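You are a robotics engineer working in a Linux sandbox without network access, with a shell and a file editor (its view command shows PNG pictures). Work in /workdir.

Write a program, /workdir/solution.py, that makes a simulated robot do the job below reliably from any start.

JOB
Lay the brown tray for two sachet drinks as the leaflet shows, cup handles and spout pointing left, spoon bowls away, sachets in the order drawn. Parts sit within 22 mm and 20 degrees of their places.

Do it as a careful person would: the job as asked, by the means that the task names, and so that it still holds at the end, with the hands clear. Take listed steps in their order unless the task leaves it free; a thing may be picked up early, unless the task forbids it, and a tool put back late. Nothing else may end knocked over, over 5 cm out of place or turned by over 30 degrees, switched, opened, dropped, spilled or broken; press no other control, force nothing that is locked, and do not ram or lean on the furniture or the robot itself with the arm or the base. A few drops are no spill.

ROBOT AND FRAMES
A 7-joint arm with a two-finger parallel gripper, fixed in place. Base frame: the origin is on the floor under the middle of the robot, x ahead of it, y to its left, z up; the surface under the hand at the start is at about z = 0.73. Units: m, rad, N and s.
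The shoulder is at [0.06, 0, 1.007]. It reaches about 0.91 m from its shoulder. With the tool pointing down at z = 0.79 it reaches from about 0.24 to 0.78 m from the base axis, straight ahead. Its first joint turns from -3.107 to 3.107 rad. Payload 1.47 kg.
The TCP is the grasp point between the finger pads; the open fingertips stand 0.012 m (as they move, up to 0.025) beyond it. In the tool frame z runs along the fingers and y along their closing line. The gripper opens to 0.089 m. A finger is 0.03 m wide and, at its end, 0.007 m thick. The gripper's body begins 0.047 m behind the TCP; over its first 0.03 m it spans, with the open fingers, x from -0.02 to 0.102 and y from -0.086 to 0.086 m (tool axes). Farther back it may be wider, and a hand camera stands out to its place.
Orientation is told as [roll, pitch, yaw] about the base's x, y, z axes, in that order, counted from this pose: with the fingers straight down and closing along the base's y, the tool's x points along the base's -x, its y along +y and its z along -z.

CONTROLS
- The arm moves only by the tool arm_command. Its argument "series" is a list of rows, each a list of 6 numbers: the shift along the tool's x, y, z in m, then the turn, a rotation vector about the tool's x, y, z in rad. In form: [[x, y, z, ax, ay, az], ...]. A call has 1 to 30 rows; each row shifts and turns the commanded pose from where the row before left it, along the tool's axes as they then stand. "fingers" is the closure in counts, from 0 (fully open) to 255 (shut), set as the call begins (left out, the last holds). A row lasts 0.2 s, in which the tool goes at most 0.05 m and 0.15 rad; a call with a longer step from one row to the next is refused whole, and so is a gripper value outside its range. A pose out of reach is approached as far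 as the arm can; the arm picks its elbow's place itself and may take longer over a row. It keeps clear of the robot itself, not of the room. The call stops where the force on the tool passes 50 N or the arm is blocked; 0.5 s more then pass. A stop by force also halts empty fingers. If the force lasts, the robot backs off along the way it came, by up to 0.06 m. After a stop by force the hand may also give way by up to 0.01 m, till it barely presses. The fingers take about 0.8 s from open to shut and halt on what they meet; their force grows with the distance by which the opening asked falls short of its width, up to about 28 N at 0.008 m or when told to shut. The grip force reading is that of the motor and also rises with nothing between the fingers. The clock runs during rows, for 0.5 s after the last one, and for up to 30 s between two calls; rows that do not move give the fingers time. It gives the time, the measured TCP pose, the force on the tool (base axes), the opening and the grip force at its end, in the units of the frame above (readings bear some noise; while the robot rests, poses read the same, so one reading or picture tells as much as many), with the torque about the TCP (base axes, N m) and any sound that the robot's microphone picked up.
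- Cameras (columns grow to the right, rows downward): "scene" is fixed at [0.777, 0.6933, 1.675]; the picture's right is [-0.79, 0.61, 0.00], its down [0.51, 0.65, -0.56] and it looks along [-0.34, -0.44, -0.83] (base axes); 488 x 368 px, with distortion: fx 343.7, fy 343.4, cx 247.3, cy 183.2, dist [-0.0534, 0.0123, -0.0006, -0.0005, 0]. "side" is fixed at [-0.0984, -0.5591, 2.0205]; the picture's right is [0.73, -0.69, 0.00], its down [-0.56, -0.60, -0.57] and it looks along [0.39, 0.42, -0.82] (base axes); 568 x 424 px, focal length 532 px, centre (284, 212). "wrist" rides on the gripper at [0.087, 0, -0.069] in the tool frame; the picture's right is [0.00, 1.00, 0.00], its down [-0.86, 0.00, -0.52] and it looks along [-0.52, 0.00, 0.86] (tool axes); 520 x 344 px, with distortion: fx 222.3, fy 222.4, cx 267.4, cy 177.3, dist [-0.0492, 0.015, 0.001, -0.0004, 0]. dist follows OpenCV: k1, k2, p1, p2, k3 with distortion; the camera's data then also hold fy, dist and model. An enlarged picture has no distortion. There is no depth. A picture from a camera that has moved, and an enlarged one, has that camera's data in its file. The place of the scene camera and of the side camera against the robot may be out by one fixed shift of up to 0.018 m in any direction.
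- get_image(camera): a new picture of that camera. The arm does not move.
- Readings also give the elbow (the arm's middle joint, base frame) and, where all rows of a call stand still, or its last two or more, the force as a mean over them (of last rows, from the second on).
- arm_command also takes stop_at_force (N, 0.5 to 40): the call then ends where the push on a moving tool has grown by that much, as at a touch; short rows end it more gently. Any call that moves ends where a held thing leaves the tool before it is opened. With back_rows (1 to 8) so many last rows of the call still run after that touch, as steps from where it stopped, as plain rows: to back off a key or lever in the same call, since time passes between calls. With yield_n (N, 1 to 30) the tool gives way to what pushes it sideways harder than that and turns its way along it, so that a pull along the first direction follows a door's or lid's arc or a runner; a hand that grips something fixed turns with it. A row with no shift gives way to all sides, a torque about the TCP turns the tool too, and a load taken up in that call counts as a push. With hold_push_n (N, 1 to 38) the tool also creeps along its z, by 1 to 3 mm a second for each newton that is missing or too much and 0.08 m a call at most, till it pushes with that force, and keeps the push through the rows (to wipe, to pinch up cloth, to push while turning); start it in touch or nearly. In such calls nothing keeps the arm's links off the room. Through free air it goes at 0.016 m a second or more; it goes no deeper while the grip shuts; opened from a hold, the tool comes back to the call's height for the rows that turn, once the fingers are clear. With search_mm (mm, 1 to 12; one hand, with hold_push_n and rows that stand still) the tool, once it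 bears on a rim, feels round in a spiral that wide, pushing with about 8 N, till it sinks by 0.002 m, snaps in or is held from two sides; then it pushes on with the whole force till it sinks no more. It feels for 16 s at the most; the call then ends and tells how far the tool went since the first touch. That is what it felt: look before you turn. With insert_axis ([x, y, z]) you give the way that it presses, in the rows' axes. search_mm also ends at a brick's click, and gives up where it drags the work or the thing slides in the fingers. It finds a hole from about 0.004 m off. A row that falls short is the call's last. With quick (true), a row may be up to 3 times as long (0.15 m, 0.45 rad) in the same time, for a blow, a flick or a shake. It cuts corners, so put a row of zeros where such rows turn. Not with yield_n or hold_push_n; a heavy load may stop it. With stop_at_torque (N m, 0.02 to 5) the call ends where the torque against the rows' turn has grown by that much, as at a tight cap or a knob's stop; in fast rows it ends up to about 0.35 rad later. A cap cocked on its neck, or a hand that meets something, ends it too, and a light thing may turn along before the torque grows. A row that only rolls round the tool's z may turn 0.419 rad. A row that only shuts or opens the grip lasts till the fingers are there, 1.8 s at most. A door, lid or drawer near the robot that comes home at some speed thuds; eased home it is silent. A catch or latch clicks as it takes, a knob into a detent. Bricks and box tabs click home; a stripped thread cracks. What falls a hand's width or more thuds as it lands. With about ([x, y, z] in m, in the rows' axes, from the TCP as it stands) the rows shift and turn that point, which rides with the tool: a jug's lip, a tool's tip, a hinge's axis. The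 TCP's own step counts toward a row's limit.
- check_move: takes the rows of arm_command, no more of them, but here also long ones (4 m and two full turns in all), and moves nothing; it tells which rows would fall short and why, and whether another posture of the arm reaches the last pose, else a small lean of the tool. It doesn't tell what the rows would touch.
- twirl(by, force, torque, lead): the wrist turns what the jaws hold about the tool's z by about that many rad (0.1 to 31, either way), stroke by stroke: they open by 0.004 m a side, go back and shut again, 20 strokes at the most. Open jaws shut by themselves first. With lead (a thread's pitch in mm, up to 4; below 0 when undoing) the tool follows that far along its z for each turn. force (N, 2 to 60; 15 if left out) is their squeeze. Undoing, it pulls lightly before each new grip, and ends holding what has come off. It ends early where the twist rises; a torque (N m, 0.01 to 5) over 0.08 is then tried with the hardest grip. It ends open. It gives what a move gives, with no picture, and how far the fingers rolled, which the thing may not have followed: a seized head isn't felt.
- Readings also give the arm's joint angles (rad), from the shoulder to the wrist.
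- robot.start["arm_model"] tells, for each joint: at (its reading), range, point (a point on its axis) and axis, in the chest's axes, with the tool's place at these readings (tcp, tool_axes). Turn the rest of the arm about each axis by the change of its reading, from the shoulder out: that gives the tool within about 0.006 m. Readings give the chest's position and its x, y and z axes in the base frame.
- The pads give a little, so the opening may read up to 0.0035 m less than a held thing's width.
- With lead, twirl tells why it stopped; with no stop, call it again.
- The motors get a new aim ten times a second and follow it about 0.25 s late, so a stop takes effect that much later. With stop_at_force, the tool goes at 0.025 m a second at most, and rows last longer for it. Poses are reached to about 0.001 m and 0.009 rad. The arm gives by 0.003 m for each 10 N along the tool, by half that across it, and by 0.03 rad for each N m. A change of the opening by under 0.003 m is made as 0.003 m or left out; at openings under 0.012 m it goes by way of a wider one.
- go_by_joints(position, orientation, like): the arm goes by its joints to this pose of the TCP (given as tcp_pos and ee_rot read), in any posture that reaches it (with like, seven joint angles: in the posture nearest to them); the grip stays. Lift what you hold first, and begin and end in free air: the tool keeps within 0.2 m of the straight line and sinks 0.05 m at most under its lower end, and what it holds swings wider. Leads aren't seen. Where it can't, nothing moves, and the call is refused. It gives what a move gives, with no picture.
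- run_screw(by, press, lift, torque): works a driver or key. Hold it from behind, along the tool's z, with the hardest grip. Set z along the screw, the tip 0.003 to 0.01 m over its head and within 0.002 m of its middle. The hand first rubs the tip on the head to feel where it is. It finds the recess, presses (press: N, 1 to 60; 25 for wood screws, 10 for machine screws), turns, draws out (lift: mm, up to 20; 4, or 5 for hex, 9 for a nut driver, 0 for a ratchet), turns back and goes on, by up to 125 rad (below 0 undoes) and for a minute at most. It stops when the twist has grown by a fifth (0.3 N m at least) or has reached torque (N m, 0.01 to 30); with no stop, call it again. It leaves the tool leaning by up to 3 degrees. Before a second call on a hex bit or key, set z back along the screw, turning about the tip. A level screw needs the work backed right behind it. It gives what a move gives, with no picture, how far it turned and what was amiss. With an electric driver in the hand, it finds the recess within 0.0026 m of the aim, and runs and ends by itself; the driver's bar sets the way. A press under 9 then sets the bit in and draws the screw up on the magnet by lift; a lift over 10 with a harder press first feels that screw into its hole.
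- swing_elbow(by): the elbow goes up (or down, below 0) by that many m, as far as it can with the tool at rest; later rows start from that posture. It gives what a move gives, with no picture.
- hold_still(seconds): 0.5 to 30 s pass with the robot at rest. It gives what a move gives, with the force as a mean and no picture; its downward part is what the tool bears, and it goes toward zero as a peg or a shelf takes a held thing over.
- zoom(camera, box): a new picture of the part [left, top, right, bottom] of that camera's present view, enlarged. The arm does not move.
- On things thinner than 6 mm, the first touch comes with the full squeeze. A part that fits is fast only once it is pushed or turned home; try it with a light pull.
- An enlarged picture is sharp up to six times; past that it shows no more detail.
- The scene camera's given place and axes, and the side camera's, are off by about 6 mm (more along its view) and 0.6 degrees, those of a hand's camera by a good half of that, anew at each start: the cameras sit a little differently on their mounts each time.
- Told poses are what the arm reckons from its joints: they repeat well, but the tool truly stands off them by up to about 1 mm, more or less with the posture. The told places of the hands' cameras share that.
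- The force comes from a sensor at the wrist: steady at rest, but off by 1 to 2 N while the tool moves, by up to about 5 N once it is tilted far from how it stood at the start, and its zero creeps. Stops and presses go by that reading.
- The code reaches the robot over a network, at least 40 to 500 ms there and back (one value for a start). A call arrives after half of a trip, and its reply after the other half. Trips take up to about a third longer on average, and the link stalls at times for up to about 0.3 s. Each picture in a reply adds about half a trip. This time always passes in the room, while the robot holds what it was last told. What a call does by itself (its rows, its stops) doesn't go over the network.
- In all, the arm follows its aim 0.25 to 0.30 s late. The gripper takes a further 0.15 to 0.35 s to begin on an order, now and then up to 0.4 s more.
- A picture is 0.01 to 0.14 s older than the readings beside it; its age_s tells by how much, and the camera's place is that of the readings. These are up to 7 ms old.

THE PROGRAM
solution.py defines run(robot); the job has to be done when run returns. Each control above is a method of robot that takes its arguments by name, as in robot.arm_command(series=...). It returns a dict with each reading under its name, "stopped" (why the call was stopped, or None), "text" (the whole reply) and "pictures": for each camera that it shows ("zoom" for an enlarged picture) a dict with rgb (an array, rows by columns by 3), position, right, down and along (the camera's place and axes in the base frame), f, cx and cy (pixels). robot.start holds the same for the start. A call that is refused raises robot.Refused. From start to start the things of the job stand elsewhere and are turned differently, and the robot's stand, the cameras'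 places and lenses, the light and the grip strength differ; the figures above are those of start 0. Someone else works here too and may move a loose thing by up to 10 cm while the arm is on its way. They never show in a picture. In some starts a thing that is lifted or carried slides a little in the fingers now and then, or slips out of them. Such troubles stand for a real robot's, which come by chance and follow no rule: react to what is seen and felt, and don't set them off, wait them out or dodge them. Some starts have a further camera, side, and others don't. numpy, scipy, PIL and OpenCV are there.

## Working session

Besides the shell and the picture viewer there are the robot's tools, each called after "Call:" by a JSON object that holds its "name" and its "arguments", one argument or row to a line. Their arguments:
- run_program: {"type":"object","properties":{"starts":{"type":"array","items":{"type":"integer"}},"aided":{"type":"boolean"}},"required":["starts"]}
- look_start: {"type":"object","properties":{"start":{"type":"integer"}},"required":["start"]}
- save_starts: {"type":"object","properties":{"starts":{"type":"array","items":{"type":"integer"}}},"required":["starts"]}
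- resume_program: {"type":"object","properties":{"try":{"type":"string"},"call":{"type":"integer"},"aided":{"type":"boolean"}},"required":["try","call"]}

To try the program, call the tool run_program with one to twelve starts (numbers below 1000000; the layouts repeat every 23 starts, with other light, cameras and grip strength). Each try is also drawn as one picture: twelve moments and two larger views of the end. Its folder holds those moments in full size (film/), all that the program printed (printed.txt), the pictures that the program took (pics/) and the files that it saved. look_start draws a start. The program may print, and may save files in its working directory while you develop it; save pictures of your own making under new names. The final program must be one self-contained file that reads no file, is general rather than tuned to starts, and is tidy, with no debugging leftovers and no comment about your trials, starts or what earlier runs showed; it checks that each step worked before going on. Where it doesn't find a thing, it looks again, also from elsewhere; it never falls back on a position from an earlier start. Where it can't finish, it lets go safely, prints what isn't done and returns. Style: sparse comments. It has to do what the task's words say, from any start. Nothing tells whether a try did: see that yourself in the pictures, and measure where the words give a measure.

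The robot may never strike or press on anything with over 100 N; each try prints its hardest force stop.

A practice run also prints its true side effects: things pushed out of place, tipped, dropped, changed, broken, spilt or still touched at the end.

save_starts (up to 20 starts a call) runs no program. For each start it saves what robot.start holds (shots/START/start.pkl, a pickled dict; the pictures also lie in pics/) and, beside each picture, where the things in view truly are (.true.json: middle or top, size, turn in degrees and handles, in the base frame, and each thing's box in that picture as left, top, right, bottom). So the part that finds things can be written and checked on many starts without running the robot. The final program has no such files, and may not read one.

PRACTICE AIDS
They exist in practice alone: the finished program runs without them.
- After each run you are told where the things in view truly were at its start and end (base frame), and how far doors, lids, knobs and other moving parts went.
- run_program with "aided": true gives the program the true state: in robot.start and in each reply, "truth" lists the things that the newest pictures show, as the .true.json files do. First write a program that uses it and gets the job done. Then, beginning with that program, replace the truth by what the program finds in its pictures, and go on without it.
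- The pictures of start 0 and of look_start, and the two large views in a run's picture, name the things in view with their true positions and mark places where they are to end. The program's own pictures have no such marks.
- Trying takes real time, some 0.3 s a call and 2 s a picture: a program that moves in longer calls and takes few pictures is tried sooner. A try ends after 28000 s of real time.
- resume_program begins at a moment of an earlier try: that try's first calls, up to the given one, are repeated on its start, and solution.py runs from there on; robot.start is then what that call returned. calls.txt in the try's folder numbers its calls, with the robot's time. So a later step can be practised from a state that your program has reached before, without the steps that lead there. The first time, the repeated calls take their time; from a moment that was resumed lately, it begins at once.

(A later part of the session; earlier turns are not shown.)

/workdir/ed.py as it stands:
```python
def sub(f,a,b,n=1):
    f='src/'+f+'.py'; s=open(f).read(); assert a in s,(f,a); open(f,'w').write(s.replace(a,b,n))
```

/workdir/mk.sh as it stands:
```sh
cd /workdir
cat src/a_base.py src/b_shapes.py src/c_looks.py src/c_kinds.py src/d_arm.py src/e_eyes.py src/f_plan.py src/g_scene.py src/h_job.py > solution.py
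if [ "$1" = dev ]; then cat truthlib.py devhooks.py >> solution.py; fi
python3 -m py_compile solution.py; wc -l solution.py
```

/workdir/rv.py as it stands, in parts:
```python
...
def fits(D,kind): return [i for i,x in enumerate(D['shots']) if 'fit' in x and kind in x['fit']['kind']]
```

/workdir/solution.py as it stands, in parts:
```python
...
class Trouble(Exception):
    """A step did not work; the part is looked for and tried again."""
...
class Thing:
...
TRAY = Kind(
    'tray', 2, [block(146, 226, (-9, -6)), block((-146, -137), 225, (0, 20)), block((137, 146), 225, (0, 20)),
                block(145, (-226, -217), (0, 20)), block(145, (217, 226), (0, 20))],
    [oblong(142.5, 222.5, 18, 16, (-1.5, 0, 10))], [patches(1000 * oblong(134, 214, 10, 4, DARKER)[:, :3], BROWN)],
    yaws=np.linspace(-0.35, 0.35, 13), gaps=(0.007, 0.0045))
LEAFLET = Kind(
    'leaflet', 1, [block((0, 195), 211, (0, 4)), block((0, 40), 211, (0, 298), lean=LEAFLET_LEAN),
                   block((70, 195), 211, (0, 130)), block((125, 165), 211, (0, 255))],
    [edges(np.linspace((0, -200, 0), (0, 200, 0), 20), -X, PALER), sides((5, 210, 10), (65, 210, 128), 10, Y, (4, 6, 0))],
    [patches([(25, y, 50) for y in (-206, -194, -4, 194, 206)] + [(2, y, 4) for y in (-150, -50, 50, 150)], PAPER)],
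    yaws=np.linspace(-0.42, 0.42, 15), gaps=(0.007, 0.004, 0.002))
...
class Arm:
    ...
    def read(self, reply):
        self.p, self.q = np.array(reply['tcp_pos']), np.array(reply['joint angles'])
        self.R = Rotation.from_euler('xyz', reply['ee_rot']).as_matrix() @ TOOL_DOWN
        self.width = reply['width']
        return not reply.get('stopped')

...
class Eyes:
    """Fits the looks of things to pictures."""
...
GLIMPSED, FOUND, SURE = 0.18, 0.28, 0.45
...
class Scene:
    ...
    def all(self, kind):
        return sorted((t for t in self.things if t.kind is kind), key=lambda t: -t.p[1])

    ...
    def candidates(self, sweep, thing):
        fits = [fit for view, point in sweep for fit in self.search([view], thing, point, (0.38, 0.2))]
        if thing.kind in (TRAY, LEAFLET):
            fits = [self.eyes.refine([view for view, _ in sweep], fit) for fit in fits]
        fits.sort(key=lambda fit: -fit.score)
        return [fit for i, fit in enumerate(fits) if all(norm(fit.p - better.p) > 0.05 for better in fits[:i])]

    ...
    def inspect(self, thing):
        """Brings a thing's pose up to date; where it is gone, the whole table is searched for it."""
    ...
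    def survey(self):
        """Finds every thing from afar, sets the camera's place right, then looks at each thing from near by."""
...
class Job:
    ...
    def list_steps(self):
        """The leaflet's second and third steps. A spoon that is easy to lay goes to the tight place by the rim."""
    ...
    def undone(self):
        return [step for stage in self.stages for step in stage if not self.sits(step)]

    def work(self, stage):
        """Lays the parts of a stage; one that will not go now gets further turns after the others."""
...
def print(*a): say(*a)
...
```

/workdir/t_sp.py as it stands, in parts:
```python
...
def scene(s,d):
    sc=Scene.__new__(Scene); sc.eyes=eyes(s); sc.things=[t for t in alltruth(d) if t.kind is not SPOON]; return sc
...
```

```bash
cd /workdir && cat src/g_scene.py src/h_job.py
```

```text
# Keeping track of the things

GLIMPSED, FOUND, SURE = 0.18, 0.28, 0.45
# The three sachets in the leaflet's picture of the finished tray, from the left, and the colours printed for the flavours
DRAWN_AT = np.array([[0, 144, 114.5], [0, 133.5, 111.5], [0, 123, 109]]) / 1000 @ turn(-LEAFLET_LEAN * Y)
PRINTED = {'orange': (-0.53, -0.13, 0.29), 'lemon': (-0.25, -0.4, 0.03), 'berry': (-0.84, 0.61, 0.21)}


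class Scene:
    def __init__(self, robot, arm):
        self.robot, self.arm, self.eyes = robot, arm, Eyes()
        self.lens = View(robot.start['pictures']['wrist'])
        self.eye, self.eye_axes = (self.lens.p - arm.p) @ arm.R, arm.R.T @ self.lens.R
        self.things = []

    def all(self, kind):
        return sorted((t for t in self.things if t.kind is kind), key=lambda t: -t.p[1])

    def riders(self, base):
        return [t for t in self.things if base.kind in t.kind.seats and base.covers(t.p)]

    def snap(self, point, radius):
        """An enlarged picture around a point, from where the hand is."""
        v = ((point - self.arm.p) @ self.arm.R - self.eye) @ self.eye_axes
        scale, size = self.lens.f / max(v[2], 0.05), np.array(self.lens.colours.shape[1::-1])
        half = np.clip(1.1 * radius * scale / size[1], 0.085, 0.3) * size
        middle = np.clip(scale * v[:2] + self.lens.centre, half, size - half)
        reply = self.robot.zoom(camera='wrist', box=np.r_[middle - half, middle + half].astype(int).tolist())
        return View(reply['pictures']['zoom'])

    def aim(self, point, distance=0.3, slant=0.0, towards=(0.0,), sides=around(12)):
        """Brings the camera over a point, looking down or with a slant to one of some headings, as near as it can."""
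        ray = self.eye_axes @ unit(np.array([0, -0.35, 1]))
        leans = np.array([0, 0.15, 0.3, 0.45, 0.6, 0.75, -0.15, -0.3])
        wanted = np.array([tip(slant, way) @ tool(side, np.arccos(ray[2]), side) for way in towards for side in sides])
        R = (tip(leans, azimuth(point - self.arm.model.shoulder))[:, None] @ wanted).reshape(-1, 3, 3)
        for stretch in (1, 1.3, 0.8, 1.6):
            p = point - R @ (self.eye + stretch * distance * ray)
            cost, q = self.arm.rate(p[:, None], R, hand(self.arm.width) + [0, 0, 0, 0.02], self.things)
            cost += 6 * np.repeat(np.abs(leans), len(wanted)) + 0.2 * np.abs(q - self.arm.q).max(axis=1)
            if np.isfinite(cost.min()):
                return self.arm.travel(q[cost.argmin()], self.things)
        raise Trouble('no place to look from')

    def look(self, point, radius, *aiming, **options):
        self.aim(point, *aiming, **options)
        return self.snap(point, radius)

    def sweep(self, shift=0.0):
        """Views of the whole table, each with the point in its middle."""
        points = [np.array([0.54 + shift / 3, y + shift, TABLE]) for y in (0.56, 0.28, 0, -0.28, -0.56)]
        return [(self.look(point, 0.3, 0.58, sides=(PI / 2, -PI / 2)), point) for point in points]

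    def resting(self, thing, middle, reach):
        """The poses near a point in which a thing may rest: on the table, or on or in another thing."""
        kind, places = thing.kind, grid(np.r_[middle[:2], TABLE], reach, 1.15 * thing.kind.gaps[0])
        free = np.ones(len(places), bool)
        for other in sorted(self.things, key=lambda t: t.p[2]):
            if other.kind in kind.seats:
                places[other.covers(places), 2] = other.p[2] + kind.seats[other.kind]
            elif other is not thing and kind not in other.kind.seats:
                free &= ~other.covers(places)
        for tray in self.all(TRAY):
            free &= np.abs(places[:, 1] - tray.p[1]) < 0.7
        if kind is not SPOON:
            return poses(places[free], rz(np.array(kind.yaws)))
        lying = poses(places[free] + 0.01 * UP, rz(kind.yaws) @ turn(-0.055 * Y))
        yaws = np.tile(around(90), 3)
        bowls = self.all(BEAKER)[0].p + np.repeat([0.047, 0.052, 0.057], 90)[:, None] * heading(yaws) + 0.125 * UP
        return np.vstack([lying[0], bowls]), np.vstack([lying[1], np.float32(rz(yaws) @ turn(-0.96 * Y))])

    def search(self, views, thing, middle, reach):
        """Fits for a thing near a point, save those that are its twin."""
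        p, R = self.resting(thing, middle, reach)
        fits = self.eyes.search(views, thing.kind, p, R, loose=thing.kind is SPOON) if len(p) else []
        return [fit for fit in fits if self.apart(fit, thing)]

    def apart(self, fit, thing):
        return not any(twin.covers(fit.p) for twin in self.all(thing.kind) if twin is not thing)

    def candidates(self, sweep, thing):
        fits = [fit for view, point in sweep for fit in self.search([view], thing, point, (0.38, 0.2))]
        if thing.kind in (TRAY, LEAFLET):
            fits = [self.eyes.refine([view for view, _ in sweep], fit) for fit in fits]
        fits.sort(key=lambda fit: -fit.score)
        return [fit for i, fit in enumerate(fits) if all(norm(fit.p - better.p) > 0.05 for better in fits[:i])]

    def fit(self, views, thing, guess):
        """The pose that the views bear out best. A thing is taken to have stayed, and to stand level, unless they object."""
        fits = [self.eyes.refine(views, guess, loose=thing.kind is SPOON)]
        fits[0].score *= self.apart(fits[0], thing)
        if thing.kind is not SPOON or fits[0].score < SURE:
            fits += self.search(views, thing, guess.p, 0.12)
        for fit in fits:
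            fit.score += 0.05 * fit.near(guess, 0.012, 0.3)
        best = max(fits, key=lambda fit: fit.score)
        if thing.kind is SPOON:
            return self.face(views, best)
        if thing.kind.grips:
            tilted = self.eyes.refine(views, best, loose=True)
            tilted.score -= 0.05 if thing.kind in (POT_LID, BOWL_LID) else 0.15
            best = max(best, tilted, key=lambda fit: fit.score)
        return best

    def face(self, views, spoon):
        """Turns a spoon's fit over if need be: where it leans hollow side up, its tip is darker than its neck."""
        ends = spoon.world([[(x, y, 0) for y in (-0.003, 0, 0.003)] for x in (0.021, -0.021)])
        at_tip, at_neck = self.eyes.sample(views[0], ends)[..., 0].mean(axis=1)
        if (spoon.R[2, 0] < 0.5 or at_tip < at_neck) == (spoon.R[2, 2] > 0):
            return spoon
        return self.eyes.refine(views, Thing(SPOON, spoon.p, spoon.R @ turn(PI * X)), loose=True)

    def settle(self, thing, fit):
        """Takes on a new pose; what stands on the thing or in it goes along."""
        change = rz(thing.offset(fit)[1])
        for rider in self.riders(thing):
            rider.p, rider.R = fit.p + change @ (rider.p - thing.p), change @ rider.R
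        thing.p, thing.R = fit.p, fit.R

    def examine(self, thing, guess):
        """Looks from two sides at where a thing may be; tells whether it is there."""
        kind = thing.kind
        radius, distance = (0.26, 0.55) if kind is TRAY else (0.11, 0.3)
        slants = (0.35, 0.7) if kind in SACHETS.values() else (0, 0.3 if kind is TRAY else 0.55)
        for _ in range(3):
            point = guess.world(kind.middle)
            facing = azimuth(point) if len(kind.yaws) == 1 else guess.yaw + PI / 2 * (kind in (RACK, HOLDER))
            views = [self.look(point, radius, distance, slant, facing + np.array([PI, -PI]) / 2) for slant in slants]
            fit = self.fit(views, thing, guess)
            if fit.score < GLIMPSED or fit.near(guess, 0.05, 0.6):
                break
            guess = fit
        found = fit.score > (GLIMPSED if self.riders(thing) and fit.near(thing, 0.012, 0.3) else FOUND)
        if found and not (kind is TRAY and fit.near(thing, 0.005, 0.02)):
            self.settle(thing, fit)
        return found

    def inspect(self, thing):
        """Brings a thing's pose up to date; where it is gone, the whole table is searched for it."""
        if any(self.examine(thing, thing) for _ in range(2)):
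            return
        for shift in (0.1, -0.1):
            if any(self.examine(thing, guess) for guess in self.candidates(self.sweep(shift), thing)[:3]):
                return
        raise Trouble(f'the {thing.kind.name} is nowhere to be seen')

    def still_there(self, part):
        """A last look with the fingers round the part. Spoons and sachets show too little from there."""
        if part.kind is SPOON or part.kind in SACHETS.values():
            return True
        view = self.snap(part.world(part.kind.middle), 0.08)
        best = self.eyes.search([view], part.kind, *poses(grid(part.p, 0.036, 0.003), [part.R]))[0]
        return best.score > 0.2 and norm(best.p - part.p) < 0.005

    def survey(self):
        """Finds every thing from afar, sets the camera's place right, then looks at each thing from near by."""
        sweep = self.sweep()
        bare = np.vstack([grid([0.55, y, TABLE], (0.25, 0.12), 0.01) for y in (-0.38, 0.38)])
        self.eyes.table = np.nanmedian(np.hstack([self.eyes.sample(view, bare[None]) for view, _ in sweep])[0], axis=0)
        for kind in (TRAY, LEAFLET, CUP, CUP, SAUCER, SAUCER, POT_LID, BOWL_LID, POT, RACK, BEAKER, BOWL, HOLDER):
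            self.things += self.candidates(sweep, Thing(kind, np.zeros(3), np.eye(3)))[:1]
        (lid,), (beaker,), (holder,) = map(self.all, (BOWL_LID, BEAKER, HOLDER))
        self.calibrate(lid)
        for thing in self.things[:2]:
            self.settle(thing, self.eyes.refine([view for view, _ in sweep], thing))
        for thing in self.things[2:]:
            self.inspect(thing)
        for kind, base in [(SPOON, beaker), (SPOON, beaker), *((kind, holder) for kind in SACHETS.values())]:
            self.things.append(Thing(kind, base.p + (0.1 if kind is SPOON else 0.004) * UP, base.R))
            self.inspect(self.things[-1])

    def calibrate(self, lid):
        for _ in range(3):
            self.inspect(lid)
            point, views = lid.world(lid.kind.middle), []
            outward = azimuth(point)
            for side, aside, distance, slant in ((0, 0, 0.45, 0), (0, 0, 0.28, 0.6), (0, 0, 0.28, -0.6), (0, 0.09, 0.25, 0),
                                                 (0, -0.09, 0.25, 0), (2.1, 0.09, 0.25, 0), (2.1, -0.09, 0.25, 0),
                                                 (-2.1, 0.09, 0.25, 0), (-2.1, -0.09, 0.25, 0)):
                with suppress(Trouble):
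                    self.aim(point + aside * heading(outward + side + PI / 2), distance, slant, [outward + PI / 2], [outward + side])
                    views.append(self.snap(point, 0.05))
            if self.eyes.calibrate(views, lid):
                return
        raise Trouble('the camera could not be calibrated')

    def read_leaflet(self):
        """The flavours in the order drawn, from the left."""
        leaflet = self.all(LEAFLET)[0]
        shifts = grid(np.zeros(3), 0.012, 0.001)[:, ::-1] @ turn(-LEAFLET_LEAN * Y)
        spots, orders = leaflet.world(DRAWN_AT + shifts[:, None]), list(itertools.permutations(PRINTED))
        for slant, aside in ((0.5, 0), (0.7, 0.4), (0.7, -0.4), (0.3, 0)):
            view = self.look(leaflet.world(DRAWN_AT[1]), 0.05, slant=slant, towards=[leaflet.yaw + aside])
            colours = self.eyes.sample(view, spots)
            misfits = [np.nanmin(norm((colours - [PRINTED[f] for f in order]) * [0.2, 1, 2]).sum(axis=1)) for order in orders]
            best, second = np.argsort(misfits)[:2]
            if misfits[best] < 0.75 * misfits[second]:
                return orders[best]
        raise Trouble('the leaflet could not be read')


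# The job

@dataclass(eq=False)
class Step:
    """A part belongs at `spot` (mm ahead, to the left and up) from its base, turned by `yaw` against the tray."""
    name: str
    part: Thing
    base: Thing
    spot: tuple
    yaw: float = 0.0
    failures: list = field(default_factory=list)


class Job:
    def __init__(self, robot):
        self.robot, self.arm = robot, Arm(robot)
        self.scene = Scene(robot, self.arm)
        self.stages = []

    def list_steps(self):
        """The leaflet's second and third steps. A spoon that is easy to lay goes to the tight place by the rim."""
        scene = self.scene
        (tray,), (rack,), (pot,), (bowl,) = map(scene.all, (TRAY, RACK, POT, BOWL))
        saucers, cups = scene.all(SAUCER), scene.all(CUP)
        spoons = sorted(scene.all(SPOON), key=lambda spoon: -spoon.R[2, 2])
        sachets = [scene.all(SACHETS[flavour])[0] for flavour in scene.read_leaflet()]
        return [
            [Step('left saucer', saucers[0], tray, (-58, 137, 5)), Step('right saucer', saucers[1], tray, (-58, -73, 5)),
             Step('right spoon', spoons[0], tray, (14, -176, 15)), Step('left spoon', spoons[1], tray, (14, 34, 15)),
             Step('rack', rack, tray, (86, 143, 5)), Step('pot', pot, tray, (88, -45, 5), PI / 2),
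             Step('sugar bowl', bowl, tray, (95, -172, 5))],
            [Step('left cup', cups[0], saucers[0], (0, 0, 5), PI / 2), Step('right cup', cups[1], saucers[1], (0, 0, 5), PI / 2),
             Step('sugar lid', scene.all(BOWL_LID)[0], bowl, (0, 0, 49)), Step('pot lid', scene.all(POT_LID)[0], pot, (0, 0, 86)),
             *(Step(sachet.kind.name, sachet, rack, (0, 32 - 32 * i, 4)) for i, sachet in enumerate(sachets))]]

    def goal(self, step):
        facing = self.scene.all(TRAY)[0].yaw
        if step.base.kind is RACK:
            facing += wrap(step.base.yaw - facing, PI)
        return Thing(step.part.kind, step.base.p + rz(facing) @ step.spot / 1000, rz(facing + step.yaw))

    def sits(self, step):
        part, goal = step.part, self.goal(step)
        slack, rise, tilt = (0.005, 0.003, 0.07) if part.kind in (POT_LID, BOWL_LID) else (0.014, 0.008, 0.25)
        return part.near(goal, slack, 0.24) and part.p[2] - goal.p[2] < rise and part.R[2, 2] > np.cos(tilt)

    def take(self, part, plan, check):
        arm, grip = self.arm, plan.grip
        arm.grip(grip.opening)
        arm.travel(plan.posture, self.scene.things)
        if not arm.feel(plan.approach[2:], [plan.R] * 3, step=0.004):
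            trouble = 'the fingers met something'
        elif check and not self.scene.still_there(part):
            trouble = 'it has been moved'
        elif arm.grip(0) < EMPTY or abs(arm.width - grip.width) > 0.006:
            trouble = 'the grip missed'
            arm.grip(grip.opening)
        else:
            return
        arm.back_up(step=0.01)
        raise Trouble(trouble)

    def bring(self, part, plan, goal):
        """Carries the held part over and sets it down by touch; where its way is barred, it is put back."""
        arm, taken = self.arm, len(self.arm.trail)
        (points, axes), (lower, lower_axes) = plan.carry, plan.lower
        if (arm.move([plan.pull, points[0]], [plan.R, axes[0]], step=0.015) and arm.move(points[1:], axes[1:])
                and arm.feel([lower[0] + (0.012 + part.kind.sag) * UP], lower_axes[:1])):
            arm.feel(lower, lower_axes, force=18 if part.kind in (SAUCER, CUP) else 7, step=0.003)
        if arm.width < max(EMPTY, plan.grip.width - 0.008):
            part.p = np.r_[(arm.p - arm.R @ plan.grip.R.T @ plan.grip.p)[:2], part.p[2]]
            arm.grip(plan.grip.opening)
            arm.rise()
            raise Trouble('it slipped out of the fingers')
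        if norm(arm.p - lower[-1]) > 0.015:
            arm.back_up(min(taken + 2, len(arm.trail)), step=0.02)
            arm.back_up(taken, step=0.004, stop_at_force=7)
            arm.grip(plan.grip.opening)
            arm.back_up(step=0.01)
            raise Trouble('its way was barred')
        arm.grip(plan.grip.release)
        arm.move([plan.leave + arm.p - lower[-1]], step=0.008)
        arm.rise()
        part.p, part.R = goal.p, goal.R

    def lay(self, step):
        scene, part = self.scene, step.part
        scene.inspect(step.base)
        if part.kind is SPOON:
            for neighbour in scene.all(BEAKER) + scene.all(SPOON):
                if neighbour is not part and norm((neighbour.p - part.p)[:2]) < 0.07:
                    scene.inspect(neighbour)
        scene.inspect(part)
        if self.sits(step):
            return
        goal, failed = self.goal(step), [grip for p, grip in step.failures if norm(p - part.p) < 0.004]
        plan = make_plan(self.arm, part, goal, scene.things, failed)
        step.failures.append((part.p, plan.grip))
        self.take(part, plan, check=not failed)
        self.bring(part, plan, goal)
        scene.inspect(part)

    def undone(self):
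        return [step for stage in self.stages for step in stage if not self.sits(step)]

    def work(self, stage):
        """Lays the parts of a stage; one that will not go now gets further turns after the others."""
        for _ in range(3):
            for step in stage:
                for _ in range(3):
                    if self.sits(step) or any(other.part is step.base for other in self.undone()):
                        break
                    try:
                        self.lay(step)
                    except Trouble as trouble:
                        print(f'{step.name}: {trouble}')

    def run(self):
        self.scene.survey()
        self.stages = self.list_steps()
        for _ in range(3):
            for stage in self.stages:
                self.work(stage)
            if self.undone():
                break
            for thing in self.scene.all(TRAY) + [step.part for stage in self.stages for step in stage]:
                self.scene.inspect(thing)
            if not self.undone():
                break


def run(robot):
    job = Job(robot)
    try:
        job.run()
    except (Trouble, robot.Refused) as trouble:
        print(f'Stopped: {trouble}')
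    missing = [step.name for step in job.undone()] if job.stages else ['any part']
    print('Not laid: ' + ', '.join(missing) if missing else 'The tray is laid.')
```

```bash
cd /workdir && cat devhooks.py truthlib.py drop_test.py rv.py ed.py
```

```text
import pickle, time
np.set_printoptions(precision=1, suppress=True, linewidth=170)
LOG, SHOTS, DEV = [], [], dict(t=0, truth=[], tag='', calls=0)
def log(*a): LOG.append('%4.0f #%d ' % (DEV['t'], DEV['calls']) + ' '.join(map(str, a)))
def say(*a): log(*a); _print(*a)
_print = print
def print(*a): say(*a)
class Spy:
    def __init__(s, r): s.r = r; s.start = r.start; s.Refused = r.Refused
    def __getattr__(s, name):
        def call(**k):
            o = getattr(s.r, name)(**k); DEV['t'] = o.get('t', DEV['t']); DEV['calls'] += 1
            if name == 'zoom':
                pic = dict(o['pictures']['zoom']); pic['jpg'] = cv2.imencode('.jpg', pic.pop('rgb')[..., ::-1], [1, 97, cv2.IMWRITE_JPEG_SAMPLING_FACTOR, cv2.IMWRITE_JPEG_SAMPLING_FACTOR_444])[1]
                DEV['truth'] = [x for x in (from_truth(t) for t in o.get('truth', []) if 'centre' in t) if x]
                a = DEV['job'].arm
                SHOTS.append(dict(tag=DEV['tag'], pic=pic, truth=o.get('truth', []), p=a.p, R=a.R, call=DEV['calls']))
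            if o.get('sound'): say('   sound', DEV['tag'], o['sound'])
            if o.get('stopped'): log('      stopped', o['stopped'][:90], 'w %.1f' % (o['width'] * 1e3))
            return o
        return call
def err(f):
    ts = [t for t in DEV['truth'] if t.kind is f.kind]
    if not ts: return 0, ''
    t = min(ts, key=lambda t: norm(t.p - f.p)); a = 0 if f.kind.turns == ROUND else np.degrees(wrap(f.yaw - t.yaw, 2 * PI / f.kind.turns))
    return max(norm(f.p - t.p) * 1e3 / (2 if f.kind is SPOON else 1), abs(a) / 2), 'err %s yaw %.0f truetilt %s' % ((f.p - t.p) * 1e3, a, t.tilt)
_fit = Scene.fit
def fit(self, views, thing, guess):
    t0 = time.process_time(); f = _fit(self, views, thing, guess); e, txt = err(f)
    SHOTS[-1]['fit'] = dict(kind=thing.kind.name, guess=(guess.p, guess.R), fit=(f.p, f.R, f.score), things=[(t.kind.name, t.p, t.R) for t in self.things], me=self.things.index(thing), mount=self.eyes.mount.copy(), table=self.eyes.table)
    (say if f.score < 0.2 or (e > 6 and len(SHOTS) > 8) else log)('  fit[%d]' % (len(SHOTS) - 1), thing.kind.name, '%.2f' % f.score, 'at', f.p * 1e3, 'moved', (f.p - guess.p) * 1e3, 'yaw %.0f tilt %.0f' % (np.degrees(f.yaw), np.degrees(np.arccos(min(1, f.R[2, 2])))), txt, 'cpu %.1f' % (time.process_time() - t0))
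    return f
Scene.fit = fit
_cal = Eyes.calibrate
def cal(self, views, lid):
    ok = _cal(self, views, lid); log('calib', ok, len(views), self.mount * 1e3, err(lid)[1]); return ok
Eyes.calibrate = cal
_sweep = Scene.sweep
def sweep(self, shift=0.0):
    (say if shift else log)('SWEEP', shift, DEV['tag']); return _sweep(self, shift)
Scene.sweep = sweep
_lay = Job.lay
def lay(self, step):
    DEV['tag'] = step.name; log('LAY', step.name); _lay(self, step); g = self.goal(step)
    (log if self.sits(step) else say)('   end', step.name, (step.part.p - g.p) * 1e3, 'yaw %.0f tilt %.0f' % (np.degrees(wrap(step.part.yaw - g.yaw)), np.degrees(np.arccos(min(1, step.part.R[2, 2])))), self.sits(step))
Job.lay = lay
_plan = make_plan
def make_plan(arm, part, goal, things, failed):
    DEV.setdefault('plans', []).append(dict(q=arm.q, things=[(t.kind.name, t.p, t.R) for t in things], me=things.index(part), goal=(goal.p, goal.R), call=DEV['calls']))
    t0 = time.process_time(); p = _plan(arm, part, goal, things, failed)
    log('   plan[%d] tilt %.0f open %.0f cost %.1f skew %s h %.2f cpu %.1f' % (len(DEV['plans']) - 1, np.degrees(np.arccos(min(1, -p.R[2, 2]))), p.grip.opening * 1e3, p.grip.cost, p.grip.skew, p.carry[0][0, 2], time.process_time() - t0)); DEV['plan'] = p
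    return p
_grip = Arm.grip
def grip(self, width):
    before = self.width; w = _grip(self, width)
    if width == 0: log('   shut %.1f' % (w * 1e3))
    elif 'plan' in DEV and norm(self.p - DEV['plan'].lower[0][-1]) < 0.04: log('   set', (self.p - DEV['plan'].lower[0][-1]) * 1e3, 'w %.1f' % (before * 1e3))
    return w
Arm.grip = grip
_init = Job.__init__
def init(self, robot): _init(self, robot); DEV['job'] = self
Job.__init__ = init
_run = run
def run(robot):
    t0 = time.time()
    try: _run(Spy(robot))
    finally:
        say('t %.0f calls %d pics %d cpu %.0f real %.0f' % (DEV['t'], DEV['calls'], len(SHOTS), time.process_time(), time.time() - t0))
        open('log.txt', 'w').write('\n'.join(LOG) + '\n'); st = {k: v for k, v in robot.start.items() if k != 'pictures'}
        pickle.dump(dict(shots=SHOTS, plans=DEV.get('plans'), start=st), open('shots.pkl', 'wb'))
def from_truth(t):
    x=_ft(t)
    if x: x.tilt=t.get('tilt')
    return x
def _ft(t):
    n=t['name']; c=np.array(t['centre'],float); yaw=np.radians(t.get('yaw',0)); 
    if 'foot_top_z' not in t: return None
    foot=np.r_[c[:2],t['foot_top_z'][0]]
    if n=='spoon':
        e=np.radians(t['tilt']); 
        if t['tilt']<15: e=0.03
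        d=heading(yaw); sg=1 if t['tilt']<90 else -1; el=e if sg>0 else PI-e
        ax=d*np.cos(el)+UP*np.sin(el); nn=sg*(-d*np.sin(el)+UP*np.cos(el))
        return Thing(SPOON,c+0.057*ax+0.002*nn,np.column_stack([ax,np.cross(nn,ax),nn]))
    if n=='serving tray': return Thing(TRAY,foot,rz(yaw+PI/2))
    if n=='leaflet': return Thing(LEAFLET,foot-0.0965*heading(yaw+PI/2),rz(yaw+PI/2))
    if n=='cup': return Thing(CUP,foot-0.0135*heading(yaw),rz(yaw))
    if n=='hot water pot': return Thing(POT,foot-0.0043*heading(yaw),rz(yaw+PI))
    if n.endswith(' sachet') and n.split()[0] in SACHETS:
        s=Thing(SACHETS[n.split()[0]],foot,rz(yaw)); s.flavour=n.split()[0]; return s
    k={'saucer':SAUCER,'sachet rack':RACK,'pot lid':POT_LID,'sugar lid':BOWL_LID,'sugar bowl':BOWL,'spoon pot':BEAKER}.get(n)
    return Thing(k,foot,rz(yaw)) if k else None


DROP = dict(done=0)
def run(robot):
    r = Spy(robot); job = Job(r); sc, arm = job.scene, job.arm
    try:
        sc.survey(); job.stages = job.list_steps(); tray = sc.all(TRAY)[0]
        todo = [(job.stages[1][4], (-0.06, -0.1), 0.4), (job.stages[1][5], (0.03, 0.0), 1.5), (job.stages[1][6], (-0.04, 0.13), 2.4), (job.stages[0][3], (0.0, 0.0), 0)]
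        for step, xy, a in todo:
            part = step.part; sc.inspect(part)
            if part.kind is SPOON: goal = Thing(SPOON, tray.world([0.014, -0.176, 0.015]), tray.R)
            else: goal = Thing(part.kind, tray.world([*xy, 0.02]), rz(a))
            plan = make_plan(arm, part, goal, sc.things, []); job.take(part, plan, False); points, axes = plan.carry
            arm.move([plan.pull, points[0]], [plan.R, axes[0]], step=0.015); n = 11 if part.kind is SPOON else 21; arm.move(points[1:n], axes[1:n])
            arm.grip(0.06); r.hold_still(seconds=2); arm.rise(); part.p = np.r_[arm.p[:2], TABLE]
            for slant in (0, 0.5): sc.look(part.p, 0.12, 0.3, slant)
            say(step.name, [(t['centre'], t.get('tilt'), t.get('yaw'), t.get('size')) for t in SHOTS[-1]['truth'] if t['name'] == part.kind.name])
    finally:
        open('log.txt', 'w').write('\n'.join(LOG) + '\n'); pickle.dump(dict(shots=SHOTS), open('shots.pkl', 'wb'))
exec(open('vt.py').read())
import warnings; warnings.simplefilter('ignore')
KINDS={k.name:k for k in (TRAY,LEAFLET,BEAKER,HOLDER,SPOON,SAUCER,CUP,POT,POT_LID,BOWL,BOWL_LID,RACK,*SACHETS.values())}
def run_(name):
    f=sorted(glob.glob(f'runs/{name}/shots.pkl'))[-1]; D=pickle.load(open(f,'rb'))
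    return D
def pic(x):
    p=dict(x['pic']); p['rgb']=cv2.imdecode(p.pop('jpg'),1)[...,::-1].copy(); return p
def state(D,i):
    f=D['shots'][i]['fit']; sc=Scene.__new__(Scene); sc.eyes=Eyes(); sc.eyes.mount,sc.eyes.table=f['mount'],f['table']
    sc.things=[Thing(KINDS[n],p,R) for n,p,R in f['things']]; th=sc.things[f['me']]
    vs=[View(pic(x)) for x in D['shots'][i-1:i+1]]
    tr=[t for x in D['shots'][i-1:i+1] for t in truths(x) if t.kind is th.kind]; tr=min(tr,key=lambda t:norm(t.p-f['fit'][0])) if tr else None
    return sc,vs,th,Thing(th.kind,*f['guess']),Thing(th.kind,*f['fit']),tr
def draw(D,i,th=None,both=True):
    sc,vs,_,g,f,tr=state(D,i); out=[]; th=th or f
    for x,v in zip(D['shots'][i-1:i+1],vs):
        im=pic(x)['rgb']; im=np.uint8(255*(im/max(1,np.percentile(im,99.5))).clip(0,1)**0.8)
        for u in sc.eyes.project(v,th.world(th.kind.edges[:,:3])):
            if np.abs(u).max()<2000: cv2.circle(im,(int(round(u[0])),int(round(u[1]))),1,(0,255,0),-1)
        out.append(im)
    return out
def show(items,cols=2,w=520,name='pics/m1.png'):
    ims=[]
    for n,i in items: ims+=draw(run_(n),i)
    sheet(ims,cols,name,w)
def fits(D,kind): return [i for i,x in enumerate(D['shots']) if 'fit' in x and kind in x['fit']['kind']]
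def sub(f,a,b,n=1):
    f='src/'+f+'.py'; s=open(f).read(); assert a in s,(f,a); open(f,'w').write(s.replace(a,b,n))
```

```bash
cd /workdir && cp -r src src_v2 && python3 - <<'E'
from ed import sub
sub('d_arm', """        return self.read(self.robot.go_by_joints(position=p.tolist(), orientation=angles.tolist(), like=q.tolist()))
""", """        try:
            return self.read(self.robot.go_by_joints(position=p.tolist(), orientation=angles.tolist(), like=q.tolist()))
        except self.robot.Refused:
            return False
""")
sub('g_scene', """    def survey(self):
        \"\"\"Finds every thing from afar, sets the camera's place right, then looks at each thing from near by.\"\"\"
        sweep = self.sweep()
""", """    def survey(self, shift):
        \"\"\"Finds every thing from afar, sets the camera's place right, then looks at each thing from near by.\"\"\"
        sweep = self.sweep(shift)
        self.things, self.eyes = [], Eyes()
""")
sub('g_scene', """            self.things += self.candidates(sweep, Thing(kind, np.zeros(3), np.eye(3)))[:1]
""", """            fits = self.candidates(sweep, Thing(kind, np.zeros(3), np.eye(3)))
            if not fits or kind in (TRAY, LEAFLET) and fits[0].score < GLIMPSED:
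                raise Trouble(f'the {kind.name} is nowhere to be seen')
            self.things.append(fits[0])
""")
sub('h_job', """    def run(self):
        self.scene.survey()
        self.stages = self.list_steps()
        for _ in range(3):
            for stage in self.stages:
                self.work(stage)
            if self.undone():
                break
            for thing in self.scene.all(TRAY) + [step.part for stage in self.stages for step in stage]:
                self.scene.inspect(thing)
            if not self.undone():
                break


def run(robot):
    job = Job(robot)
    try:
        job.run()
    except (Trouble, robot.Refused) as trouble:
        print(f'Stopped: {trouble}')
    missing = [step.name for step in job.undone()] if job.stages else ['any part']
    print('Not laid: ' + ', '.join(missing) if missing else 'The tray is laid.')
""", """    def prepare(self):
        for shift in (0, 0.1, -0.1):
            try:
                self.scene.survey(shift)
                self.stages = self.list_steps()
                return
            except Trouble as trouble:
                print(f'Survey: {trouble}')
        raise Trouble('nothing is laid')

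    def finish(self):
        \"\"\"Works through the stages, then looks at everything once more and mends what is amiss.\"\"\"
        for _ in range(3):
            for stage in self.stages:
                self.work(stage)
            if self.undone():
                break
            for thing in self.scene.all(TRAY) + [step.part for stage in self.stages for step in stage]:
                self.scene.inspect(thing)
            if not self.undone():
                return
        raise Trouble('not laid: ' + ', '.join(step.name for step in self.undone()))


def run(robot):
    job = Job(robot)
    try:
        job.prepare()
        job.finish()
        print('The tray is laid.')
    except Trouble as trouble:
        print(f'Not finished: {trouble}')
""")
E
sh mk.sh dev; grep -n "survey" *.py | grep -v solution.py | head
```

```text
1164 solution.py
colstat.py:13:    sv=[s for s in d['shots'] if s['tag']=='survey']
drop_test.py:7:        sc.survey(); job.stages = job.list_steps(); tray = sc.all(TRAY)[0]
gather.py:26:        o = look([0.54, y, TABLE], 0.3, 0.58, 'survey', spins=[PI / 2, -PI / 2])
truthjob.py:13:    def survey(self):
truthjob.py:14:        self.tag = 'survey'
```

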